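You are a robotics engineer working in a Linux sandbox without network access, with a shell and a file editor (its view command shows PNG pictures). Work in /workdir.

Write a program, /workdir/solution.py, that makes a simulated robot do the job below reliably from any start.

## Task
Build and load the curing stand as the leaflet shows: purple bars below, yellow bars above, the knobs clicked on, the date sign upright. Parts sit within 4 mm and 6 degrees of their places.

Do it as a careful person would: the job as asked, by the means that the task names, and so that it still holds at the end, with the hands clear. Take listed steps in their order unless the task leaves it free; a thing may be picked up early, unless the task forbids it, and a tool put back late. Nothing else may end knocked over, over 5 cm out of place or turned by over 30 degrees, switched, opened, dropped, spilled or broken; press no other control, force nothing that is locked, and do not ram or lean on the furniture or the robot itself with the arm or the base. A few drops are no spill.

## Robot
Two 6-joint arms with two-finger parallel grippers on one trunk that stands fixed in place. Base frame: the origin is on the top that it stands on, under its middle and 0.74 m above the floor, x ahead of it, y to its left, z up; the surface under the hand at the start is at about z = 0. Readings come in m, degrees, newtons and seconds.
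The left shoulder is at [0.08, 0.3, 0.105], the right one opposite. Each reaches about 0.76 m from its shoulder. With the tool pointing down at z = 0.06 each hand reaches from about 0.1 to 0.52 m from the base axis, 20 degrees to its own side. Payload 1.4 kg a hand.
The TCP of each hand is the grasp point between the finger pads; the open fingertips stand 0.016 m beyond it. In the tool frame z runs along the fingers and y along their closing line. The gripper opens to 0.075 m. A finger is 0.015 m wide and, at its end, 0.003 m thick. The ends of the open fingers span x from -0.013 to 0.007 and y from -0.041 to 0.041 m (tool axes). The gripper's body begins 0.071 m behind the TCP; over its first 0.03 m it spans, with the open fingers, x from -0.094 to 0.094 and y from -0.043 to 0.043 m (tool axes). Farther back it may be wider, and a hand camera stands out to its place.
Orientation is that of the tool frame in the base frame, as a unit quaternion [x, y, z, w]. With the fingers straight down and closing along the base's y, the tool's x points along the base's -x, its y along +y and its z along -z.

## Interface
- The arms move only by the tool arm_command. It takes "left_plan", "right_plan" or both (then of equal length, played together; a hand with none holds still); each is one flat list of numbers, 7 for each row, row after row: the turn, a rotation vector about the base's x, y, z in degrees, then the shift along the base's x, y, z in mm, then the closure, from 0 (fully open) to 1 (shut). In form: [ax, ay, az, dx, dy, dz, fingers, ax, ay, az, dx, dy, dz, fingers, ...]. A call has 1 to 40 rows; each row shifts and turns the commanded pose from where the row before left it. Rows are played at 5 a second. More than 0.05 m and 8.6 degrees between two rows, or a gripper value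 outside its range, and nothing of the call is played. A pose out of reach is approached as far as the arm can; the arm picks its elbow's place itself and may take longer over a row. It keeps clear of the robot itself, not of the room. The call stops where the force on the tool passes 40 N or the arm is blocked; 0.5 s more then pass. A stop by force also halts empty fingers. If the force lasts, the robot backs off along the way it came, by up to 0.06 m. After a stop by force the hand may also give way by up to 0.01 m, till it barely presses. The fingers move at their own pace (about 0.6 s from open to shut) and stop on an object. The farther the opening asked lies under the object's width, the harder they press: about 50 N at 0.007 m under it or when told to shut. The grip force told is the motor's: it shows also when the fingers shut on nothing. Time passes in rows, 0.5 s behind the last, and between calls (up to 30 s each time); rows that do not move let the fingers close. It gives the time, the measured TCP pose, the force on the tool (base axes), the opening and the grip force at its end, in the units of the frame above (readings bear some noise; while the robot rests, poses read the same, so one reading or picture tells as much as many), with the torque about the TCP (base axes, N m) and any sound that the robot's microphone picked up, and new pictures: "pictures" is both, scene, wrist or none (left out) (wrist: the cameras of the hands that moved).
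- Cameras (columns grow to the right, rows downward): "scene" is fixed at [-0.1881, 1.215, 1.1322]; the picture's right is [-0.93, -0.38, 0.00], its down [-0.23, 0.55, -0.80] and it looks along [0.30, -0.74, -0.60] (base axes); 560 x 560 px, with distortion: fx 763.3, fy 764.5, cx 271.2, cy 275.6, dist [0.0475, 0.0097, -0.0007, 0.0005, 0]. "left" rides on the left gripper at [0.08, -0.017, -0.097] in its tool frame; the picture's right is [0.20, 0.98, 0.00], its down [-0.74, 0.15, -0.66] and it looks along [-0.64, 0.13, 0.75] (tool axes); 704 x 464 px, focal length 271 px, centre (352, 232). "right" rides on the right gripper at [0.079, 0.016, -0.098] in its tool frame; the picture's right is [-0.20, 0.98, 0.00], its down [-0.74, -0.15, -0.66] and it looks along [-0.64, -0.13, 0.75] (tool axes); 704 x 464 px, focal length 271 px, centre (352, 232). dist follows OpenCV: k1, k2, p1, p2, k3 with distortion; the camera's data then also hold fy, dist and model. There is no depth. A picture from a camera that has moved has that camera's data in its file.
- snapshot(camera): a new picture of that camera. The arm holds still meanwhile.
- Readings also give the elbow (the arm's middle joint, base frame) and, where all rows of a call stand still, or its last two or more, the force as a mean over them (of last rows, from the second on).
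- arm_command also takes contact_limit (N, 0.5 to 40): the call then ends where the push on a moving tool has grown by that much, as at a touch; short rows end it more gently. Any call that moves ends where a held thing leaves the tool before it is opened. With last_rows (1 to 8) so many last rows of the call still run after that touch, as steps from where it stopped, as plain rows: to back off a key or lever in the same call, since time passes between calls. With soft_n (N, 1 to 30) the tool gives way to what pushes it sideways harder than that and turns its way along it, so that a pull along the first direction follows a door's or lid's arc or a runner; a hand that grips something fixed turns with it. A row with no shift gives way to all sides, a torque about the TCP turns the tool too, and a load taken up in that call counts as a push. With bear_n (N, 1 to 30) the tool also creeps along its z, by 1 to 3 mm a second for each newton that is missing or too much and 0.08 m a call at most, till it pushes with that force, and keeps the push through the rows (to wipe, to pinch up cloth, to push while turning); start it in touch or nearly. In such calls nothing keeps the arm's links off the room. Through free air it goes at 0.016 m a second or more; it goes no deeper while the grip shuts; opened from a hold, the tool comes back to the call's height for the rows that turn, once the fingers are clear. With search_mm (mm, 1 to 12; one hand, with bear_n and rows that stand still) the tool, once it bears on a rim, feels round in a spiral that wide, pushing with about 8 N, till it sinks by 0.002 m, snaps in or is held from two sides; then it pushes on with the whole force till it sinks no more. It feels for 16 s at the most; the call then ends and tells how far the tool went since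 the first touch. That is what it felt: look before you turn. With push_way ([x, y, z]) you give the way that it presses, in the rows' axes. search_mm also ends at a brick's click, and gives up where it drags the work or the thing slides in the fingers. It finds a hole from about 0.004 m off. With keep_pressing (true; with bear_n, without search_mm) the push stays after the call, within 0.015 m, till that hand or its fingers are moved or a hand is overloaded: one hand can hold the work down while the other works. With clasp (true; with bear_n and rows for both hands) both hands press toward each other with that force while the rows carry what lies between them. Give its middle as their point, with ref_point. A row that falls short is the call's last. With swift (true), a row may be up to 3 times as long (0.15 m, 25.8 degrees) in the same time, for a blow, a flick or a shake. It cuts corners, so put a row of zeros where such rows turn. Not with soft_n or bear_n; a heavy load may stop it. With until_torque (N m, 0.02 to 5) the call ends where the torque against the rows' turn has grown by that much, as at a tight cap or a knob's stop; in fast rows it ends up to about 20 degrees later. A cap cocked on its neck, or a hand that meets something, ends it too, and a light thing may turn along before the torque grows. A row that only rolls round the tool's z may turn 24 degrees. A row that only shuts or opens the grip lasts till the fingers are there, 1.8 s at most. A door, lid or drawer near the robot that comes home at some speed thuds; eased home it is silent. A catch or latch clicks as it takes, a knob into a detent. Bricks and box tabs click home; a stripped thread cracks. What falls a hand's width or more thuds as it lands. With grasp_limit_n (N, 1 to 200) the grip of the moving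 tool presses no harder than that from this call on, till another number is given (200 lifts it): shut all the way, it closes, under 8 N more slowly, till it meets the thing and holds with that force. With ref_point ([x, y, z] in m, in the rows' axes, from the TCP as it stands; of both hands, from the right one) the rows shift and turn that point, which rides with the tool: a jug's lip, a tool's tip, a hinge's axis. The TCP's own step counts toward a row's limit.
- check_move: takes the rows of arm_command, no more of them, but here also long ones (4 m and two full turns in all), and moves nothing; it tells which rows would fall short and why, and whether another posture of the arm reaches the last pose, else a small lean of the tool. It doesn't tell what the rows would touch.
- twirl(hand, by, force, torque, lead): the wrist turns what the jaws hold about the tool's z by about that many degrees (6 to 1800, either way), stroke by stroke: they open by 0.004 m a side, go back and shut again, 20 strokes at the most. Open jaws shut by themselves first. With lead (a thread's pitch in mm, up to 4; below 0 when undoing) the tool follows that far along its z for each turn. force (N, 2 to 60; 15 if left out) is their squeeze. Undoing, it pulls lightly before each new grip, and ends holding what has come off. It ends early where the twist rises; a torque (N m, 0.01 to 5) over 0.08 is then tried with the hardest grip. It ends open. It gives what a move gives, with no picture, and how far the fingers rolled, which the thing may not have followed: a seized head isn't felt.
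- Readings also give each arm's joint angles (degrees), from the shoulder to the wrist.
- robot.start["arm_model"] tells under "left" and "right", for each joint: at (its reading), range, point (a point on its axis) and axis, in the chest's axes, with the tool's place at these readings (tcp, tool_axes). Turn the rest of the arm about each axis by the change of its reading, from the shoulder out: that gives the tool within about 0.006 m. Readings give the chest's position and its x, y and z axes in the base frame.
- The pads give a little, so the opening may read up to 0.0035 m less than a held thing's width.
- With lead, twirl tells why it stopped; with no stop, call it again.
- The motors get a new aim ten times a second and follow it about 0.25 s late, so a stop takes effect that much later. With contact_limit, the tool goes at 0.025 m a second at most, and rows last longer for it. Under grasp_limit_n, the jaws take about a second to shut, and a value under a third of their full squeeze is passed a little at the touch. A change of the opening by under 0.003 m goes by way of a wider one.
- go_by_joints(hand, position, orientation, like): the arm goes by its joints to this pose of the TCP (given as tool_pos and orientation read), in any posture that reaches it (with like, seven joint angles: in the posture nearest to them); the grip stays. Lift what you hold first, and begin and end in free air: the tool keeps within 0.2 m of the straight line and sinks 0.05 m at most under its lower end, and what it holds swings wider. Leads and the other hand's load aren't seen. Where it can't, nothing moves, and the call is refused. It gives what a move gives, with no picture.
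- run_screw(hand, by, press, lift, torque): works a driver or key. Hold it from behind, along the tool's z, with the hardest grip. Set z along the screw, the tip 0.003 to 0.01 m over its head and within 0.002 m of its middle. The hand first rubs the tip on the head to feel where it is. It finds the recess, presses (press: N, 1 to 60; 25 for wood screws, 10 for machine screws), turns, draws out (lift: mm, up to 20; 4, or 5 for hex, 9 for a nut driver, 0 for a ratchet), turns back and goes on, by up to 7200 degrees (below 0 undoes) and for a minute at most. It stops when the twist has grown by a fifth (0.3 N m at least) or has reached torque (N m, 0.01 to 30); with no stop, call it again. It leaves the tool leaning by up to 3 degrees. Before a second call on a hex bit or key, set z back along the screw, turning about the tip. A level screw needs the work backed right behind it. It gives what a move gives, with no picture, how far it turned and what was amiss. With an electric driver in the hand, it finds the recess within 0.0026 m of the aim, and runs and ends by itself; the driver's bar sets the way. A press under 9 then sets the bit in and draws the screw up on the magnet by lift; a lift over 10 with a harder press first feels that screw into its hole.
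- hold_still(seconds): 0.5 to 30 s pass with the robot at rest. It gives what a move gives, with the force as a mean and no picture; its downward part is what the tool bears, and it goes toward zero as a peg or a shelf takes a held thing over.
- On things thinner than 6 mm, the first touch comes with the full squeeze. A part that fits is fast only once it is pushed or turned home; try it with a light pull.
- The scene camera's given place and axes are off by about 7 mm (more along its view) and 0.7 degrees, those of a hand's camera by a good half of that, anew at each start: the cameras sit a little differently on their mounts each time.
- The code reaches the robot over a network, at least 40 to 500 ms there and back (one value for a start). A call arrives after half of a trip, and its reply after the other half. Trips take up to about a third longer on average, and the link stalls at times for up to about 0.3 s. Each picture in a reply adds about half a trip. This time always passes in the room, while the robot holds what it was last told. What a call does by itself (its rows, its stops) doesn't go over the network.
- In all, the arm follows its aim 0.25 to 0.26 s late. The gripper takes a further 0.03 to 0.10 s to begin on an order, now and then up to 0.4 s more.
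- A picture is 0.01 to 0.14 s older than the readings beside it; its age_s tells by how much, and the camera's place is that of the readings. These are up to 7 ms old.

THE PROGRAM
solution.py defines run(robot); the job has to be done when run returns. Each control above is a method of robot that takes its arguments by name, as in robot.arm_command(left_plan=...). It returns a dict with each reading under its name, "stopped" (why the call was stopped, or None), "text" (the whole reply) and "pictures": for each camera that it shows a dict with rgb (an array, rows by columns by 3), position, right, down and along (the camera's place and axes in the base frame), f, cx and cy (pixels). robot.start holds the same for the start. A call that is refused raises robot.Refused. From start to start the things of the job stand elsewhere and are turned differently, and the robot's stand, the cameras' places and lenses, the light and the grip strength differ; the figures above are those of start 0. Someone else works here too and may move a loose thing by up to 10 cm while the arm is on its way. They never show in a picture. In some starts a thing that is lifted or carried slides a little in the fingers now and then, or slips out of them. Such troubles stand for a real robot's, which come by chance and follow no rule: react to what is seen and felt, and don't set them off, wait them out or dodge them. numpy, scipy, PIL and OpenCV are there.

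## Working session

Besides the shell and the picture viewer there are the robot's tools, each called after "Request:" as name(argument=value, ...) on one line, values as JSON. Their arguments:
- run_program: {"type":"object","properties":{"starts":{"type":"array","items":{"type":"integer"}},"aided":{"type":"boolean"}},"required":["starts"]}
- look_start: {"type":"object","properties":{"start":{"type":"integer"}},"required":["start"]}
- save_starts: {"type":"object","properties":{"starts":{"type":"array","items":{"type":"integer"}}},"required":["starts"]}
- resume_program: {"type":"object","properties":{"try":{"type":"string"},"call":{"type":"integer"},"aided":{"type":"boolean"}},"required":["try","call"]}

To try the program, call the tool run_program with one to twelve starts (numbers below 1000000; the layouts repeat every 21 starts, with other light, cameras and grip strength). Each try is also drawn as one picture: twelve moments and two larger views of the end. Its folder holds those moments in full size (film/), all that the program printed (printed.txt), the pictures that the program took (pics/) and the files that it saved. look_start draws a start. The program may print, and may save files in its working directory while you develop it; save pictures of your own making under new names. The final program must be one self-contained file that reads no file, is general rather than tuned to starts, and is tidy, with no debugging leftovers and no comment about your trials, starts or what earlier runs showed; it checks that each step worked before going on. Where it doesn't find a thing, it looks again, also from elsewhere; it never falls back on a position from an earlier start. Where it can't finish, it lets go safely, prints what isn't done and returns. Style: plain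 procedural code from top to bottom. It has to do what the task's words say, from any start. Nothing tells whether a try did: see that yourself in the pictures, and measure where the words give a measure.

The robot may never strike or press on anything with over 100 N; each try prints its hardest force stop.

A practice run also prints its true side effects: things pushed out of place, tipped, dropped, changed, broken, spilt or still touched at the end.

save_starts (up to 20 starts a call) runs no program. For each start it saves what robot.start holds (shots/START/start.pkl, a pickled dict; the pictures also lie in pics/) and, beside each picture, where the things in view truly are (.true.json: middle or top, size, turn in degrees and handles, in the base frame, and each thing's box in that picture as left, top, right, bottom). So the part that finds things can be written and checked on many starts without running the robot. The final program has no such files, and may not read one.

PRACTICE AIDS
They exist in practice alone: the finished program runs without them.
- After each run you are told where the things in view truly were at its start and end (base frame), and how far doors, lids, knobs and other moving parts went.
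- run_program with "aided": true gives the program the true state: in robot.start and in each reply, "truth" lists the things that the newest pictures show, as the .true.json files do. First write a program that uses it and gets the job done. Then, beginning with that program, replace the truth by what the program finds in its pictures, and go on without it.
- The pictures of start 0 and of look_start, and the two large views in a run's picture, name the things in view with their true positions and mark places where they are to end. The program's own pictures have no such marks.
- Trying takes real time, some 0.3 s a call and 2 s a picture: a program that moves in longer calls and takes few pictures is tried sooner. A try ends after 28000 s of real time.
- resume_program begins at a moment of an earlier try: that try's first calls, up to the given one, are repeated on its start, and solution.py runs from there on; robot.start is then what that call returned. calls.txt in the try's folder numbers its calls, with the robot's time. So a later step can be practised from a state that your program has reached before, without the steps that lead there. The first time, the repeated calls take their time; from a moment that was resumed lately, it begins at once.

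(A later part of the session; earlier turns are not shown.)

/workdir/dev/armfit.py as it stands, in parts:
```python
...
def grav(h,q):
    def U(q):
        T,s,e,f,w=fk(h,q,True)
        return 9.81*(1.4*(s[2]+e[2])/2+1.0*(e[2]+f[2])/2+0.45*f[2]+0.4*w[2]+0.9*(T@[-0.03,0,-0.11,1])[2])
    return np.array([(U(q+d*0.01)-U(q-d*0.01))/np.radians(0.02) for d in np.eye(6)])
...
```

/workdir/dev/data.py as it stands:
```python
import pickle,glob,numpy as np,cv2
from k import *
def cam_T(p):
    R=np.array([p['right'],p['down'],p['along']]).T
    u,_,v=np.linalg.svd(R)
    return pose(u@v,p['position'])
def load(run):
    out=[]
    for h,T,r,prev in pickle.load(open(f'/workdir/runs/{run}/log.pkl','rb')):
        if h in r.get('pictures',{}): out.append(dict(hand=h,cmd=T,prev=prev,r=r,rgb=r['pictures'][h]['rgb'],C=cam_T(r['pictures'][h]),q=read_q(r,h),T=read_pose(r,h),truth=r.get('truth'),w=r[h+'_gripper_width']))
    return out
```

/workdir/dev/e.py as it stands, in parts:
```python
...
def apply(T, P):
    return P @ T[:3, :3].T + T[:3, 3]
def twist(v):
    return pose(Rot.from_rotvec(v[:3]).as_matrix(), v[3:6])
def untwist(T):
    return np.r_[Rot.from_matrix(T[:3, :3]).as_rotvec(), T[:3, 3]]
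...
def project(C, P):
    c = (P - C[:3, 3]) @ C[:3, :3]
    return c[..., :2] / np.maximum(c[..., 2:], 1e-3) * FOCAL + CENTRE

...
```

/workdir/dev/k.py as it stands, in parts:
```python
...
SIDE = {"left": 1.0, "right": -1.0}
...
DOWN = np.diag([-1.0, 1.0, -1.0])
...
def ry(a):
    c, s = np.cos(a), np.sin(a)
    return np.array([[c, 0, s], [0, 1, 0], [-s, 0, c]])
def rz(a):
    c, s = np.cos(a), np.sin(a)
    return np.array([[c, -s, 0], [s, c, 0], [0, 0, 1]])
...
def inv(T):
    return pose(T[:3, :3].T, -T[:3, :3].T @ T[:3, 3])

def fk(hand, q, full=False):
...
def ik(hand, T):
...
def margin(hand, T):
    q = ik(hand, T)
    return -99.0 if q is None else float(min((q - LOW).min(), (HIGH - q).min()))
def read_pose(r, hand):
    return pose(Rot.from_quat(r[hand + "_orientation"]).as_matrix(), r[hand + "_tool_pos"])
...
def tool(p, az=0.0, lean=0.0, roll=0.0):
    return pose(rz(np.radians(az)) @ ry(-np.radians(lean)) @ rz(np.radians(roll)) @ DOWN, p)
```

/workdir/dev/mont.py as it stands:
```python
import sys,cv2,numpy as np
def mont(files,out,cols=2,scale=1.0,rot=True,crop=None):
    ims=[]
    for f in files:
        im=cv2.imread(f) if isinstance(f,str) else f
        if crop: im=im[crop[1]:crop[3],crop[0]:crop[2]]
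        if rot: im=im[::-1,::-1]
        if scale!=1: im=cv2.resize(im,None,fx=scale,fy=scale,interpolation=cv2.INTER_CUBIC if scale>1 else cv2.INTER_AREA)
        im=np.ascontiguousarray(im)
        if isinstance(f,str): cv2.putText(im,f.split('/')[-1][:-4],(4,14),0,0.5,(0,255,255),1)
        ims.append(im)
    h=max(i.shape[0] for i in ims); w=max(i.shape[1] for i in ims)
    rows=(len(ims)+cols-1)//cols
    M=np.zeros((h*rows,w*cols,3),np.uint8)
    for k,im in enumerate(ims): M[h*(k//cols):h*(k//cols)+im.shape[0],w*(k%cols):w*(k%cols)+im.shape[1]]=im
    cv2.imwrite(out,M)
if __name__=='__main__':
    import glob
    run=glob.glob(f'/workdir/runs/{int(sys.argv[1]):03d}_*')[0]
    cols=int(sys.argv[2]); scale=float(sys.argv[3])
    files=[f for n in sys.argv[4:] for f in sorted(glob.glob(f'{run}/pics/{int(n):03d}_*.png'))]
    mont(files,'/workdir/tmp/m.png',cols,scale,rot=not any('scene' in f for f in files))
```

View /workdir/tmp/m.png

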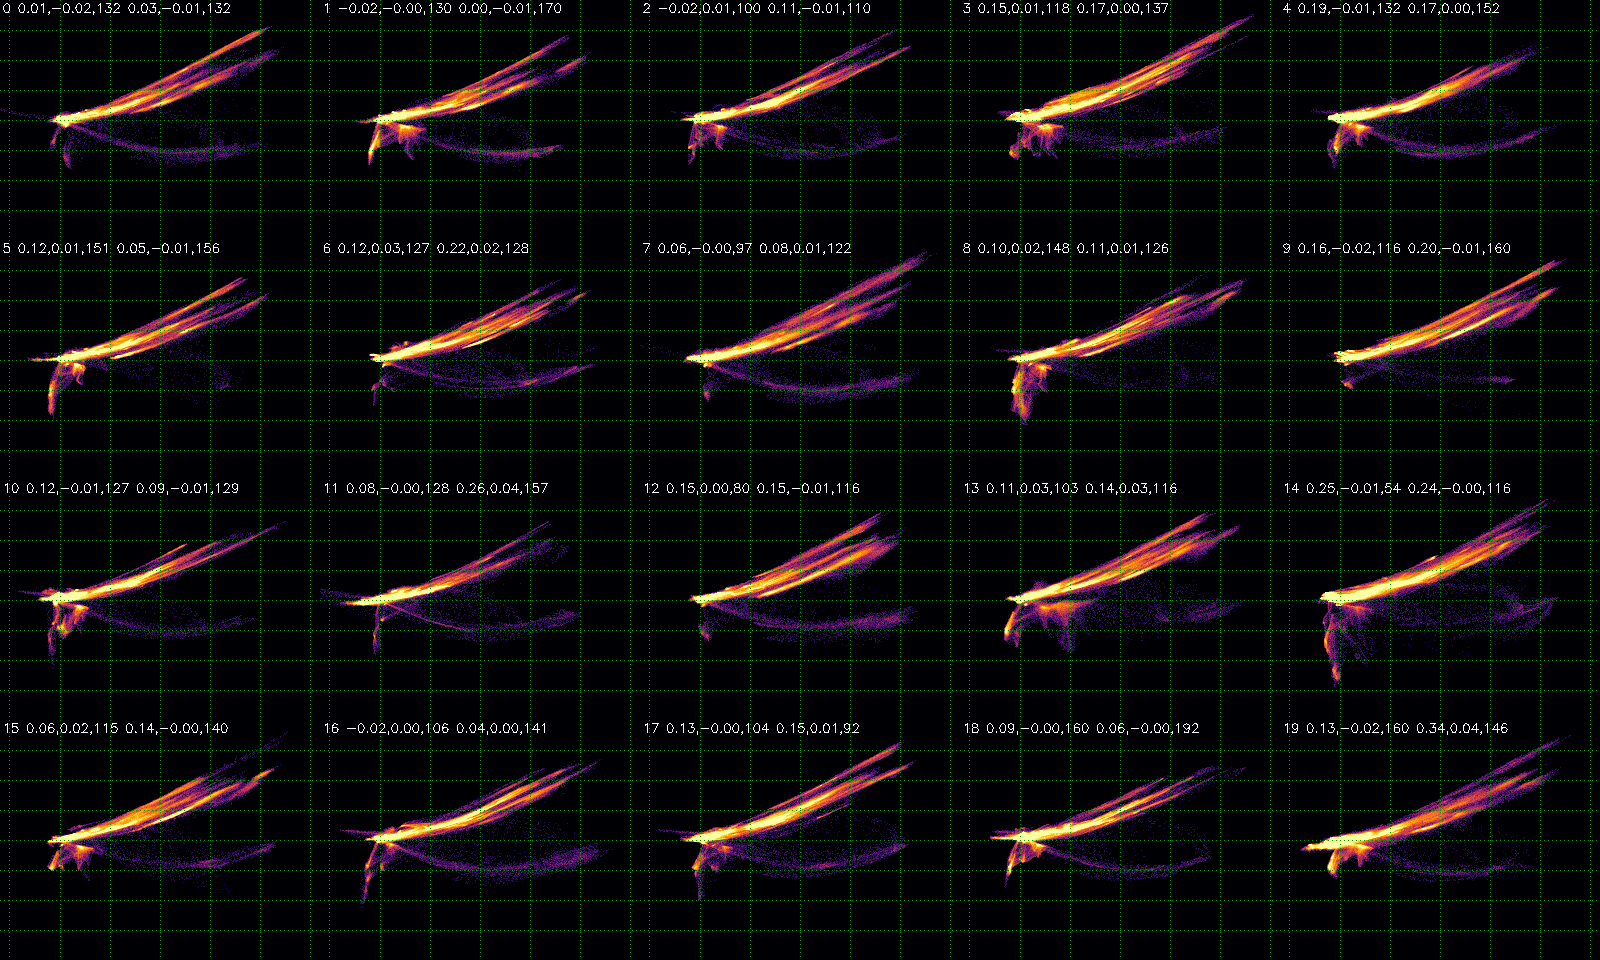

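```bash
cd /workdir/dev; cat > c.py <<'E'
from e import *
def ramp(x, a, b):
    return np.clip((x - a) / (b - a), 0, 1)

def colours(rgb, table):
    """The picture with the table's tint taken out, and how much each pixel looks like each material."""
    img = cv2.GaussianBlur(rgb.astype(np.float32), (0, 0), 0.6)
    soft = cv2.GaussianBlur(img, (0, 0), 0.7)
    L = np.log(soft + 8)
    u, v = L[..., 0] - L[..., 2], L[..., 1] - (L[..., 0] + L[..., 2]) / 2
    grey = table & (np.abs(u - 0.1) < 0.35) & (np.abs(v) < 0.07) & (soft[..., 1] > 35) & (soft.max(2) < 235)
    tint = np.ones(3)
    if grey.sum() > 500:
        grey &= u <= np.percentile(u[grey], 60)
        tint = np.median(soft[grey] / soft[grey][:, 1:2], axis=0)
    img, soft = img / tint.astype(np.float32), soft / tint.astype(np.float32)
    R, G, B = cv2.split(soft)
    sat = (R - B) / (R + 10)
    hue = (G - B) / np.maximum(R - B, 4)
    magenta = (np.minimum(R, B + 0.25 * (R - B)) - G) / (R + 25)
    warm = ramp(sat, 0.17, 0.33) * ramp(hue, 0.33, 0.45)
    yellow = warm * ramp(hue, 0.70, 0.78)
    red = ramp(sat, 0.33, 0.55) * ramp(hue, 0.33, 0.22)
    purple = ramp(magenta, 0.005, 0.04) * ramp(sat, 0.55, 0.4)
    return dict(img=img, warm=warm, yellow=yellow, red=red, purple=purple, sat=sat, hue=hue)
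E
python3 - <<'E'
from c import *
from data import *
from mont import mont
ims=[]
for run,i in [('005_start14',17),('005_start14',43),('005_start13',45),('005_start6',21),('005_start16',30),('005_start6',30)]:
    d=load(run)[i]; t=np.zeros((464,704),bool); t[:200]=True
    c=colours(d['rgb'],t)
    vis=(c['warm']-c['yellow'])[...,None]*[40,90,150]+c['yellow'][...,None]*[0,255,255]+c['red'][...,None]*[0,0,255]+c['purple'][...,None]*[255,0,200]
    ims+=[d['rgb'][:,:,::-1],np.clip(vis,0,255).astype(np.uint8)]
mont(ims,'../tmp/m.png',4,0.66,rot=False)
E
```

```text
(no output)
```

View /workdir/tmp/m.png

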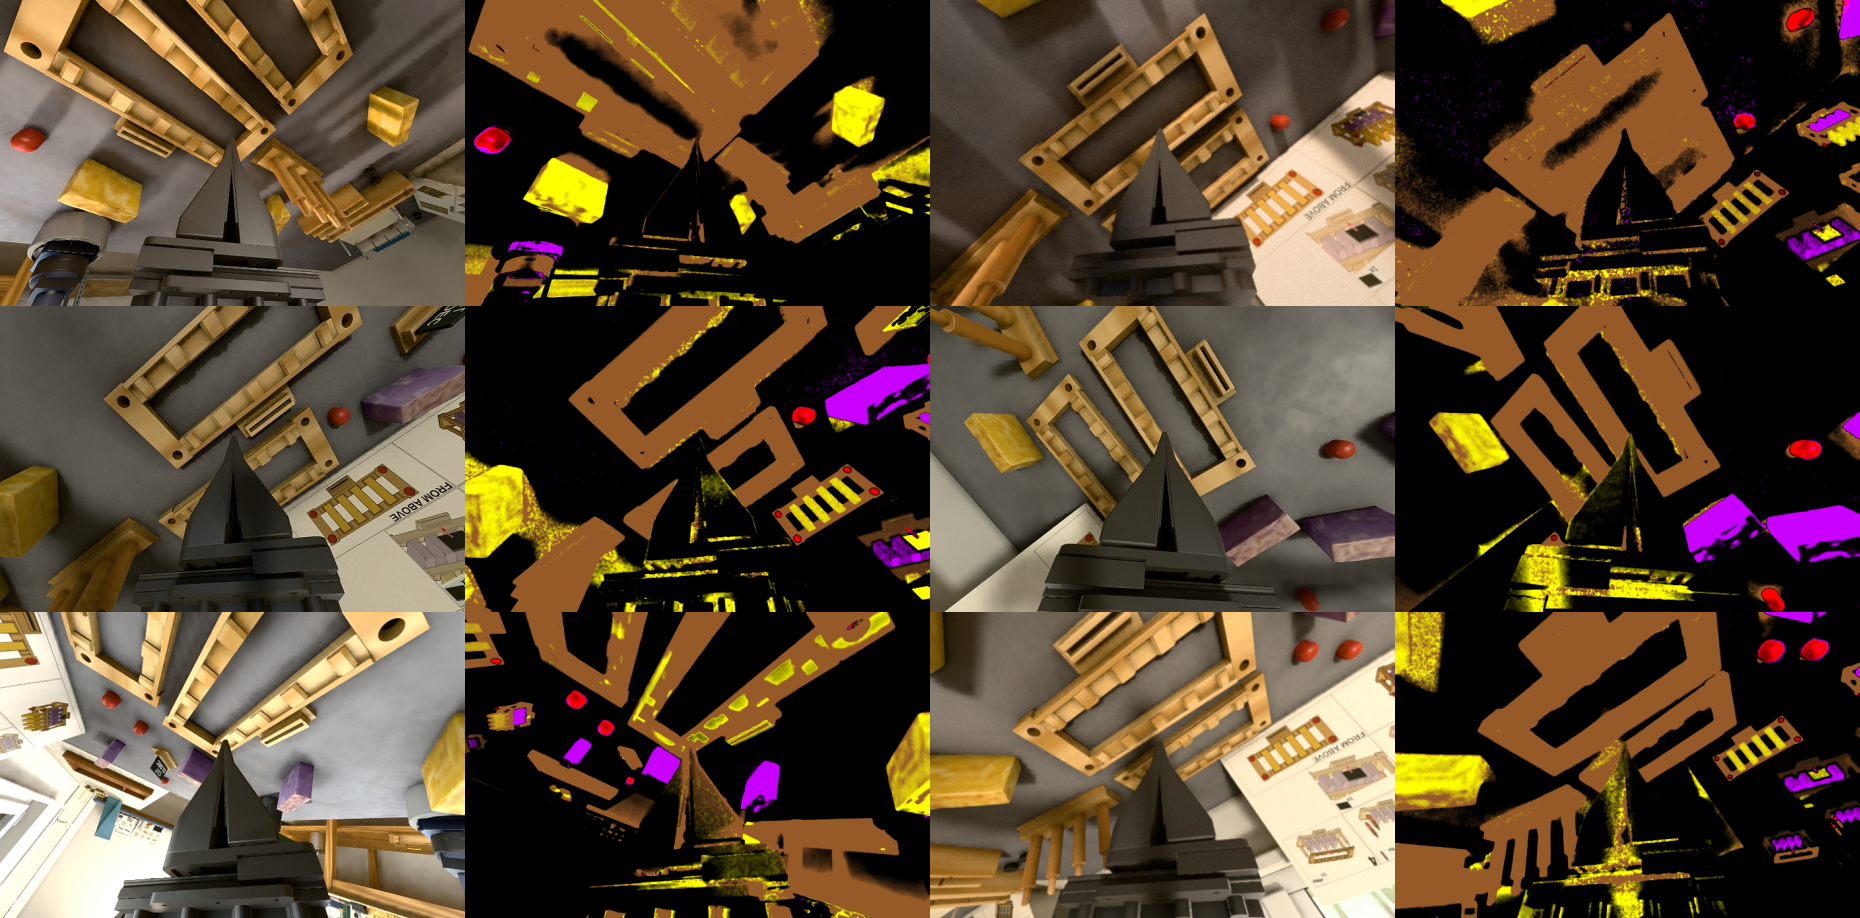

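```bash
cd /workdir/dev; python3 - <<'E'
from data import *
from mont import mont
D=load('005_start16')
def grid(rgb,crop,s):
    im=(255*(rgb[:,:,::-1]/255.)**0.55).astype(np.uint8)
    im=cv2.resize(im[crop[1]:crop[3],crop[0]:crop[2]],None,fx=s,fy=s,interpolation=cv2.INTER_CUBIC)
    return im
a=grid(D[0]['rgb'],(120,160,560,464),2.5); b=grid(D[1]['rgb'],(180,160,500,464),2.5)
cv2.imwrite('../tmp/m.png',np.hstack([a,b]))
print(D[0]['w'],D[1]['w'])
E
```

```text
0.075 0.0
```

View /workdir/tmp/m.png

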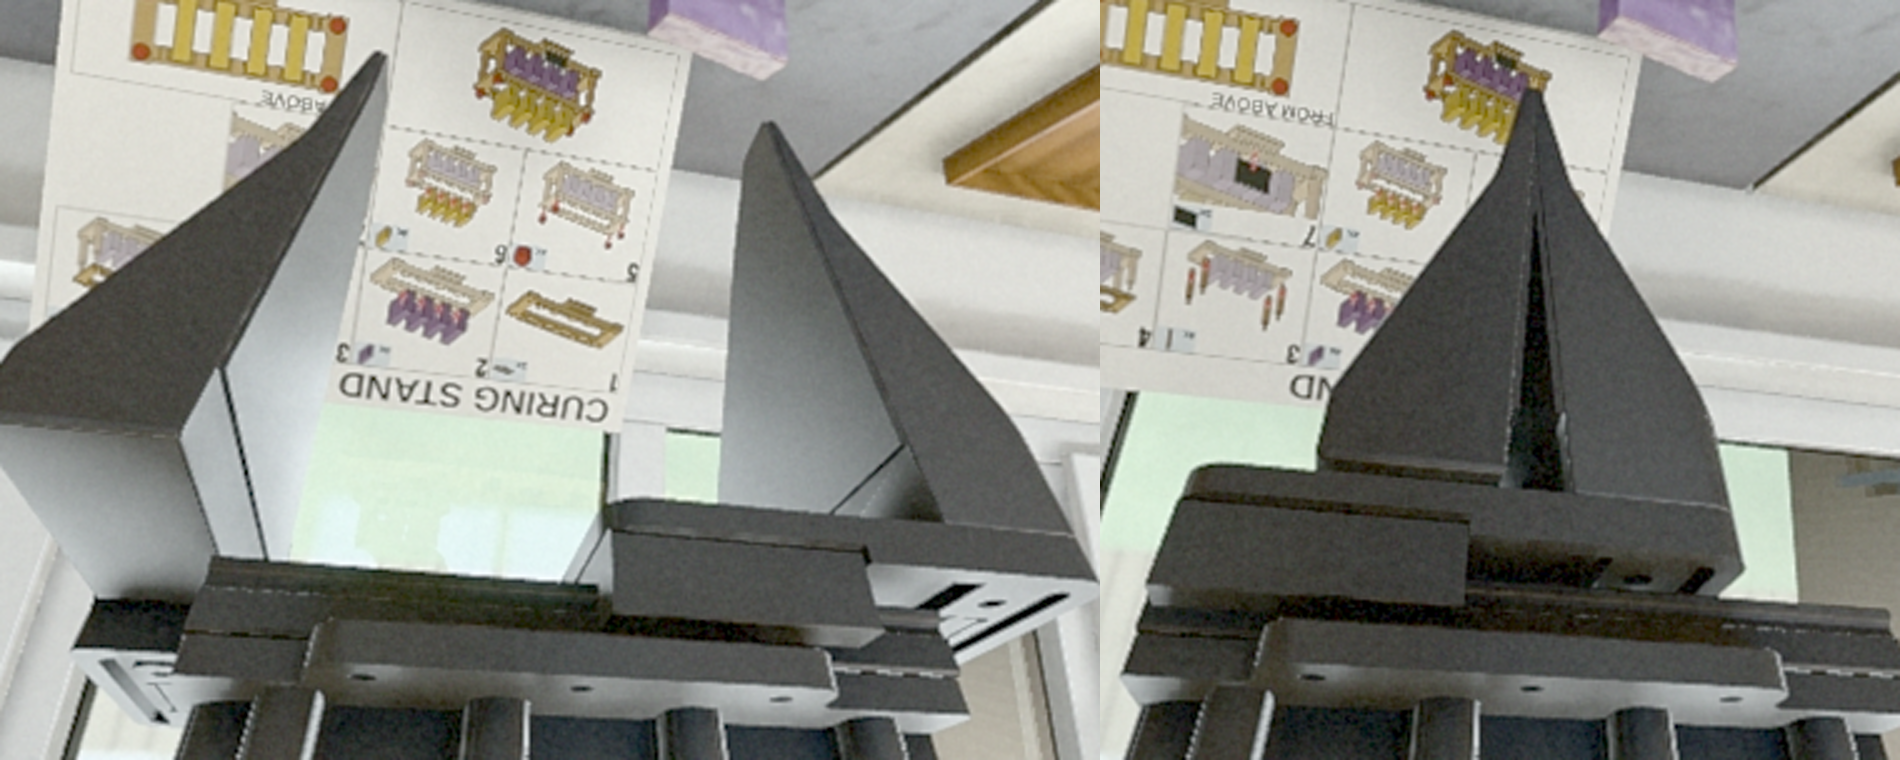

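```bash
cd /workdir/dev; cat > plan_survey.py <<'E'
from data import *
from e import *
import armfit
np.set_printoptions(precision=3,suppress=True,linewidth=200)
Ms={h:[] for h in SIDE}
for run in ['005_start16','005_start14','005_start13','005_start6']:
    for d in load(run): Ms[d['hand']].append(untwist(inv(d['T'])@d['C']))
M={h:twist(np.mean(Ms[h],0)) for h in SIDE}
for h in SIDE: print(h,np.mean(Ms[h],0).round(5).tolist(),np.std(Ms[h],0))
PTS=np.array([(0,.04,.016),(0,-.04,.016),(.094,.03,-.09),(.094,-.03,-.09),(-.094,.06,-.071),(-.094,-.06,-.071),(-.02,.07,-.05),(-.02,-.07,-.05),(-.09,0,-.2)])
gx,gy=np.meshgrid(np.arange(-0.06,0.67,0.03),np.arange(-0.02,0.82,0.03))
G=np.c_[gx.ravel(),gy.ravel(),np.full(gx.size,0.02)]
r=np.hypot(G[:,0]-.06,G[:,1]-.3); G=G[(r>0.08)&(r<0.62)&(np.hypot(G[:,0],G[:,1])>0.06)]
m=np.ones((464,704),np.uint8); cv2.fillPoly(m,[np.array([[335,170],[370,170],[455,300],[550,400],[550,464],[150,464],[150,400],[250,300]])],0)
rng=np.random.default_rng(0); cand=[]
while len(cand)<4000:
    q=np.array([rng.uniform(-100,70),rng.uniform(-35,25),rng.uniform(55,120),rng.uniform(55,82),rng.uniform(45,135),rng.uniform(-105,105)]).round()
    T=fk('left',q); P=apply(T,PTS)
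    if P[:,2].min()<0.185 or P[:,0].max()>0.47 or P[:,0].min()<-0.1 or np.hypot(P[:,0],P[:,1]).min()<0.17 or P[:,1].min()<0.02 or np.hypot(P[:,0]-.06,P[:,1]-.3).min()<0.12: continue
    C=T@M['left']; uv=project(C,G); c=(G-C[:3,3])@C[:3,2]
    ok=(c>0.05)&(uv>20).all(1)&(uv<[684,444]).all(1)
    ok[ok]=m[uv[ok,1].astype(int),uv[ok,0].astype(int)]>0
    d=G-C[:3,3]; dist=np.linalg.norm(d,axis=1)
    t=np.clip(((np.array([.06,.3])-C[:2,3])*d[:,:2]).sum(1)/(d[:,:2]**2).sum(1),0,1)
    ok&=np.linalg.norm(C[:2,3]+t[:,None]*d[:,:2]-[.06,.3],axis=1)>0.06
    w=ok*np.clip(0.35/dist,0,1.1)*np.abs(d[:,2]/dist)**.5
    J=np.array([untwist(inv(C)@fk('left',q+e*.01)@M['left'])/np.radians(.01) for e in np.eye(6)]).T
    Jw=np.array([untwist(inv(C)@twist(e*1e-4)@C)/1e-4 for e in np.eye(6)]).T
    A=np.c_[J,Jw]/np.array([.002]*3+[.001]*3)[:,None]
    cand.append((q,w,A.T@A*min(1,ok.sum()/150)))
def score(S):
    cov=sum(cand[i][1] for i in S)
    H=sum(cand[i][2] for i in S)+np.diag([1/.012**2,1/.006**2,1/.006**2]+[1/.04**2]*3+[1e-3]*6)
    Cv=np.linalg.inv(H); sd=np.degrees(np.sqrt(np.diag(Cv)))[1:6]
    return np.mean(1-np.exp(-cov/0.8))-0.15*np.linalg.norm(sd),cov,sd
S=list(rng.choice(len(cand),8))
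for it in range(4):
    for k in range(8): S[k]=max(range(len(cand)),key=lambda i:score(S[:k]+[i]+S[k+1:])[0])
s,cov,sd=score(S); print(s,sd,(cov<0.3).mean(),G[cov<0.3][:,:2].tolist())
for i in sorted(S,key=lambda i:cand[i][0][0]): print(cand[i][0].astype(int).tolist(),fk('left',cand[i][0])[:3,3],(fk('left',cand[i][0])@M['left'])[:3,2:].T.ravel())
E
time python3 plan_survey.py
```

```text
left [-0.59938, -0.48809, 1.30333, 0.07859, -0.01636, -0.09816] [0.001 0.001 0.001 0.    0.    0.   ]
right [-0.51476, -0.6324, 1.68969, 0.07844, 0.01611, -0.09848] [0.001 0.001 0.001 0.001 0.001 0.   ]
0.8650436853486372 [0.113 0.26  0.213 0.058 0.068] 0.0 []
[-98, -20, 86, 73, 84, 97] [0.08  0.593 0.334] [-0.587  0.297 -0.753  0.152  0.553  0.43 ]
[-96, 0, 95, 72, 52, 102] [0.162 0.631 0.236] [-0.005 -0.041 -0.999  0.159  0.635  0.362]
[-88, -13, 110, 77, 56, 104] [0.197 0.537 0.206] [-0.075 -0.181 -0.981  0.203  0.558  0.331]
[-27, -7, 105, 74, 132, -101] [0.236 0.551 0.226] [ 0.124  0.082 -0.989  0.222  0.537  0.352]
[-19, -26, 81, 80, 120, -73] [0.211 0.478 0.384] [ 0.88   0.174 -0.442  0.101  0.453  0.441]
[-18, -10, 97, 77, 55, 104] [0.364 0.262 0.262] [-0.026  0.046 -0.999  0.365  0.259  0.389]
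[-16, -26, 110, 81, 48, 94] [0.281 0.214 0.266] [ 0.089 -0.011 -0.996  0.267  0.218  0.392]
[12, -2, 100, 78, 57, 94] [0.305 0.118 0.205] [-0.082  0.139 -0.987  0.316  0.104  0.331]
real	0m13.418s
user	0m10.368s
sys	0m0.260s
```

```bash
cd /workdir/dev; cat > fric.py <<'E'
from data import *
import armfit
np.set_printoptions(precision=2,suppress=True,linewidth=200)
for run in ['005_start16','005_start14','005_start13','005_start6']:
    D=load(run)
    for h in SIDE:
        L=[d for d in D if d['hand']==h and np.abs(d['cmd']-d['prev']).max()>1e-6]
        e=np.array([ik(h,d['T'])-ik(h,d['cmd']) for d in L]); dq=np.array([ik(h,d['cmd'])-ik(h,d['prev']) for d in L]); g=np.array([-armfit.grav(h,d['q']) for d in L])
        out=[]
        for j in range(6):
            ok=np.abs(dq[:,j])>3
            A=np.c_[np.ones(ok.sum()),np.sign(dq[ok,j]),g[ok,j]*(j in(1,2,3)),np.sign(dq[ok,j])*np.abs(g[ok,j])*(j==1)]
            x=np.linalg.lstsq(A,e[ok,j],rcond=None)[0]
            out.append(f"J{j+1} {x[:4 if j==1 else 3 if j in (2,3) else 2]} ±{(e[ok,j]-A@x).std():.2f}")
        print(run[-7:],h[0],' '.join(out))
E
python3 fric.py
```

```text
start16 l J1 [-0.08 -0.33] ±0.41 J2 [ 0.09 -0.04  0.01 -0.08] ±0.12 J3 [ 0.02 -0.32 -0.  ] ±0.19 J4 [ 0.02 -0.23 -0.14] ±0.18 J5 [-0.06 -0.37] ±0.25 J6 [-0.07 -0.41] ±0.31
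start16 r J1 [ 0.01 -0.24] ±0.16 J2 [ 0.06 -0.1   0.   -0.06] ±0.15 J3 [-0.24 -0.25  0.04] ±0.33 J4 [-0.15 -0.28  0.34] ±0.23 J5 [ 0.03 -0.38] ±0.16 J6 [ 0.06 -0.35] ±0.18
start14 l J1 [-0.04 -0.08] ±0.65 J2 [-0.18 -0.15  0.02 -0.05] ±0.16 J3 [-0.89 -0.46  0.19] ±0.24 J4 [-0.27 -0.2   0.45] ±0.26 J5 [-0.1  -0.26] ±0.77 J6 [-0.02 -0.5 ] ±0.59
start14 r J1 [-0.06 -0.11] ±0.12 J2 [-0.18 -0.23  0.04 -0.03] ±0.19 J3 [ 0.29 -0.26 -0.06] ±0.26 J4 [ 0.07 -0.22  0.14] ±0.24 J5 [-0.01 -0.31] ±0.18 J6 [ 0.04 -0.44] ±0.18
start13 l J1 [ 0.04 -0.2 ] ±0.29 J2 [ 0.09  0.08  0.01 -0.07] ±0.22 J3 [ 1.67 -0.42 -0.31] ±0.32 J4 [ 0.33 -0.37 -0.36] ±0.25 J5 [ 0.11 -0.3 ] ±0.21 J6 [ 0.08 -0.34] ±0.29
start13 r J1 [ 0.01 -0.13] ±0.22 J2 [ 0.04  0.04 -0.   -0.09] ±0.25 J3 [ 1.74 -0.44 -0.28] ±0.33 J4 [-0.14 -0.2   0.53] ±0.24 J5 [-0.03 -0.36] ±0.15 J6 [-0.05 -0.33] ±0.26
_start6 l J1 [ 0.   -0.28] ±0.19 J2 [ 0.34  0.27 -0.02 -0.1 ] ±0.23 J3 [ 0.32 -0.36 -0.04] ±0.44 J4 [ 0.08 -0.34 -0.19] ±0.28 J5 [ 0.08 -0.38] ±0.13 J6 [-0.  -0.4] ±0.21
_start6 r J1 [ 0.15 -0.17] ±0.18 J2 [-0.01 -0.25 -0.   -0.04] ±0.22 J3 [-0.87 -0.44  0.16] ±0.28 J4 [ 0.05 -0.28  0.27] ±0.23 J5 [ 0.05 -0.37] ±0.19 J6 [ 0.04 -0.36] ±0.23
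```

```bash
cd /workdir
cat > dev/x3.py <<'E'

import pickle, time
np.set_printoptions(precision=2,suppress=True,linewidth=200)
SURVEY=[[-19,-26,81,80,120,-73],[-27,-7,105,74,132,-101],[-98,-20,86,73,84,97],[-88,-13,110,77,56,104],[-18,-10,97,77,55,104],[12,-2,100,78,57,94],[45,-15,97,76,90,0],[55,-12,100,76,118,-95]]
HOME=[-20,-22,90,80,90,0]
def path(hand, A, B, step=0.04, turn=7.5):
    qa, qb = ik(hand, A), ik(hand, B)
    n = 1
    while True:
        Ts = [A] + [fk(hand, qa + (qb - qa) * k / n) for k in range(1, n)] + [B]
        if all(np.linalg.norm(r[:3]) < turn and np.linalg.norm(r[3:6]) < step * 1000 for r in rows_of(Ts,0)): return Ts
        n += 1
def rows_of(Ts,grip): return [list(Rot.from_matrix(b[:3, :3] @ a[:3, :3].T).as_rotvec(degrees=True)) + list((b[:3, 3] - a[:3, 3]) * 1000) + [grip] for a, b in zip(Ts, Ts[1:])]
def run(robot):
    t0=time.time()
    cmd = {h: read_pose(robot.start, h) for h in SIDE}
    log=[]; small=[]
    truth=robot.start['truth']
    def go(hand, T, grip=0.0, pic=True, still=2):
        rows = rows_of(path(hand, cmd[hand], T),grip) + [[0,0,0,0,0,0,grip]]*still
        for i in range(0,len(rows),40):
            r = robot.arm_command(**{hand + "_plan": [float(x) for row in rows[i:i+40] for x in row]}, pictures="wrist" if pic and i+40>=len(rows) else "none")
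        prev=cmd[hand]; cmd[hand] = T
        if r['stopped']: print(r['stopped'])
        log.append((hand,T,r,prev))
        return r
    for h in SIDE:
        p=cmd[h][:3,3].copy(); az=np.degrees(np.arctan2(p[1]-.3*SIDE[h],p[0]-.06))
        for z,lean in ((0.15,6),(0.18,13),(0.21,20)):
            T=cmd[h].copy(); T[2,3]=z; T[:3,:3]=rz(np.radians(az))@ry(-np.radians(lean))@rz(-np.radians(az))@DOWN
            go(h,T,pic=False,still=0)
        go(h,fk(h,HOME),pic=False)
    for h in SIDE:
        for k,q in enumerate(SURVEY): go(h,fk(h,q),0.0 if k in (0,6) else 1.0)
        go(h,fk(h,HOME),0.0,pic=False)
    print('survey',time.time()-t0)
    def near(h,name,k,views):
        c=np.array([t['centre'] for t in truth if t['name']==name][k]); az=np.degrees(np.arctan2(c[1]-.3*SIDE[h],c[0]-.06))
        for back,z,lean,roll in views:
            T=tool([0,0,z],az,lean,roll); a=np.radians(az+roll); T[:2,3]=c[:2]-back*np.array([np.cos(a),np.sin(a)])
            if margin(h,T)>3: go(h,T,0.0)
            else: print('skip',name,roll)
        go(h,fk(h,HOME),0.0,pic=False)
    near('right','corner post',2,[(0.0,0.19,15,-70),(0.0,0.175,12,-30),(0.0,0.175,12,0),(0.03,0.175,12,30),(0.0,0.175,15,70),(0,0.2,20,0)])
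    near('left','date sign',0,[(0,0.17,12,0),(0.0,0.10,0,-90),(0.0,0.10,0,-40),(0.0,0.095,0,0),(0.0,0.10,0,50),(0.0,0.10,0,105),(0,0.17,12,0)])
    near('left','post knob',0,[(0.03,0.17,22,0),(0.0,0.10,12,0),(0.0,0.06,10,0),(0.03,0.17,22,0)])
    go('right',tool([0.26,-0.05,0.21],90,48),0.0,pic=False)
    for roll,grip in ((-60,0),(0,0),(0,1),(40,0),(90,1),(90,0),(130,0)):
        T=tool([0.27,0.07,0.19],-45,12); T[:3,:3]=T[:3,:3]@rz(np.radians(-(roll-45)))
        if margin('left',T)>3:
            go('left',T,grip,pic=False); go('right',cmd['right'],0.0)
    go('right',fk('right',HOME),pic=False)
    rng=np.random.default_rng(0)
    T0=tool([0.33,0.15,0.15],-20,12,30); go('left',T0,pic=False)
    for k in range(4): r=robot.hold_still(seconds=1.0); print(read_pose(r,'left')[:3,3]*1000-T0[:3,3]*1000,end='')
    q0=ik('left',T0)
    for rep in range(2):
      for d in list(np.arange(0,1.6,.15))+list(np.arange(1.35,-1.6,-.15))+list(np.arange(-1.35,0.01,.15)):
        r=go('left',fk('left',q0+d*np.array([1,1,-1,1,1,1])),pic=False,still=rep); small.append((d,ik('left',read_pose(r,'left'))-q0))
    pickle.dump(log,open('log.pkl','wb')); pickle.dump(small,open('small.pkl','wb'))
    print(time.time()-t0, len(log))
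E
cat dev/k.py dev/x3.py > solution.py
```

```text
(no output)
```

Request:
run_program(starts=[2], aided=true)

```text
start 2: the program ran to its end; ended at 245 s after 149 calls; force stops 0; side effects: none; picture: runs/006_start2/film.png
truly, at the start (base frame, m): curing stand base middle [0.301, 0.176, 0.013], turned -87.0 degrees; slatted deck middle [0.455, 0.18, 0.009], turned -90.0 degrees; corner post middle [0.409, -0.049, 0.069], turned -95.0 degrees; corner post middle [0.404, -0.099, 0.069], turned -95.0 degrees; corner post middle [0.4, -0.149, 0.069], turned -95.0 degrees; corner post middle [0.395, -0.199, 0.069], turned -95.0 degrees; new lavender soap bar middle [0.271, 0.372, 0.03], turned -9.0 degrees; new lavender soap bar middle [0.418, 0.393, 0.03], turned -127.0 degrees; new lavender soap bar middle [0.229, 0.437, 0.03], turned 13.0 degrees; new lavender soap bar middle [0.176, 0.538, 0.03], turned -109.0 degrees; new calendula soap bar middle [0.111, 0.038, 0.03], turned -5.0 degrees; new calendula soap bar middle [0.507, -0.025, 0.03], turned -83.0 degrees; new calendula soap bar middle [0.141, -0.131, 0.03], turned -24.0 degrees; new calendula soap bar middle [0.258, -0.159, 0.03], turned 117.0 degrees; date sign middle [0.328, 0.469, 0.031], turned -73.0 degrees; post knob middle [0.446, 0.558, 0.011], turned 133.0 degrees
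truly, at the end (base frame, m): curing stand base middle [0.301, 0.176, 0.013], turned -87.0 degrees; slatted deck middle [0.455, 0.18, 0.009], turned -90.0 degrees; corner post middle [0.409, -0.049, 0.069], turned -95.0 degrees; corner post middle [0.404, -0.099, 0.069], turned -95.0 degrees; corner post middle [0.4, -0.149, 0.069], turned -95.0 degrees; corner post middle [0.395, -0.199, 0.069], turned -95.0 degrees; new lavender soap bar middle [0.271, 0.372, 0.03], turned -9.0 degrees; new lavender soap bar middle [0.418, 0.393, 0.03], turned -127.0 degrees; new lavender soap bar middle [0.229, 0.437, 0.03], turned 13.0 degrees; new lavender soap bar middle [0.176, 0.538, 0.03], turned -109.0 degrees; new calendula soap bar middle [0.111, 0.038, 0.03], turned -5.0 degrees; new calendula soap bar middle [0.507, -0.025, 0.03], turned -83.0 degrees; new calendula soap bar middle [0.141, -0.131, 0.03], turned -24.0 degrees; new calendula soap bar middle [0.258, -0.159, 0.03], turned 117.0 degrees; date sign middle [0.328, 0.469, 0.031], turned -73.0 degrees; post knob middle [0.446, 0.558, 0.011], turned 133.0 degrees
survey 75.98442006111145
[-0.8 -2.6  2.7][-0.8 -2.6  2.6][-0.8 -2.5  2.5][-0.8 -2.5  2.4]229.15134286880493 145
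```

```bash
cd /workdir/dev; python3 - <<'E'
from data import *
from mont import mont
np.set_printoptions(precision=2,suppress=True,linewidth=200)
sm=pickle.load(open('../runs/006_start2/small.pkl','rb'))
im=np.full((400,1800,3),255,np.uint8)
for j in range(6):
    o=np.array([150+300*j,200]); sg=[1,1,-1,1,1,1][j]
    cv2.line(im,tuple(o+[-140,140]),tuple(o+[140,-140]),(200,200,200))
    for k,(d,q) in enumerate(sm): cv2.circle(im,tuple((o+[d*90,-q[j]*sg*90]).astype(int)),2,(255,0,0) if k<len(sm)/2 else (0,0,255),-1)
D=load('006_start2'); print(len(D))
mont([d['rgb'][:,:,::-1] for d in D[:16]],'../tmp/m.png',4,0.64,rot=False)
a=cv2.imread('../tmp/m.png'); cv2.imwrite('../tmp/m.png',np.vstack([a[:,:1800],im]))
E
```

```text
40
```

View /workdir/tmp/m.png

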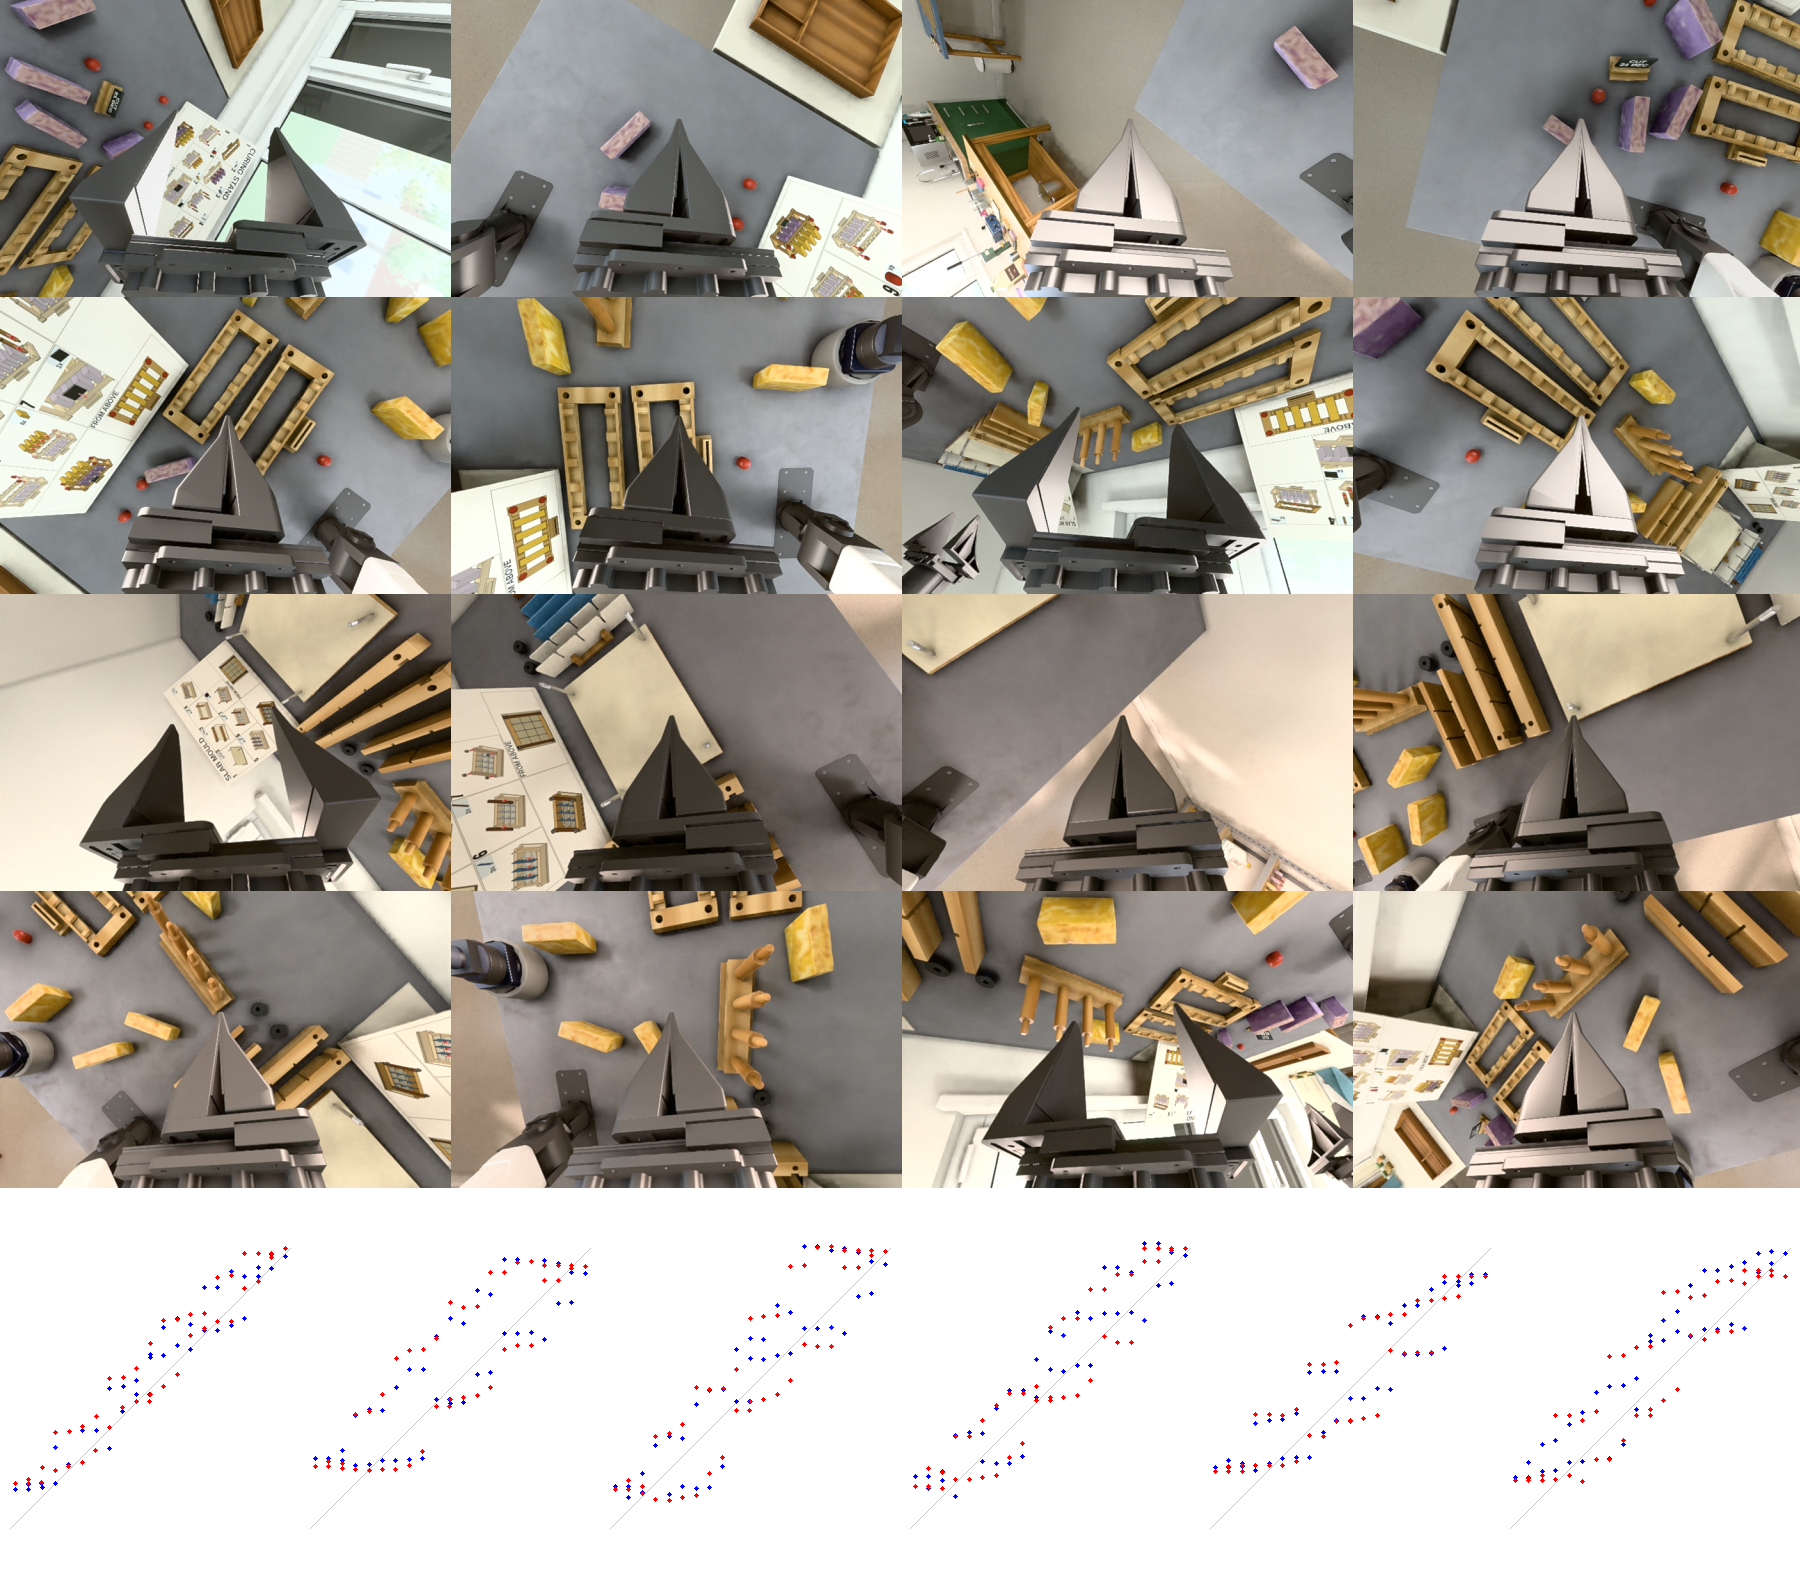

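```bash
cd /workdir/dev; python3 - <<'E'
from data import *
from mont import mont
D=load('006_start2')
def up(d,crop,s): 
    im=cv2.resize(d['rgb'][:,:,::-1][crop[1]:crop[3],crop[0]:crop[2]],None,fx=s,fy=s,interpolation=cv2.INTER_CUBIC); return im
mont([up(D[i],(80,20,640,330),1.1) for i in (17,18,19,23,25,27,24,31,22)],'../tmp/m.png',3,1,rot=True)
mont([up(D[i],(130,30,580,464),1.0) for i in range(33,40)],'../tmp/m2.png',4,1,rot=True)
E
```

```text
(no output)
```

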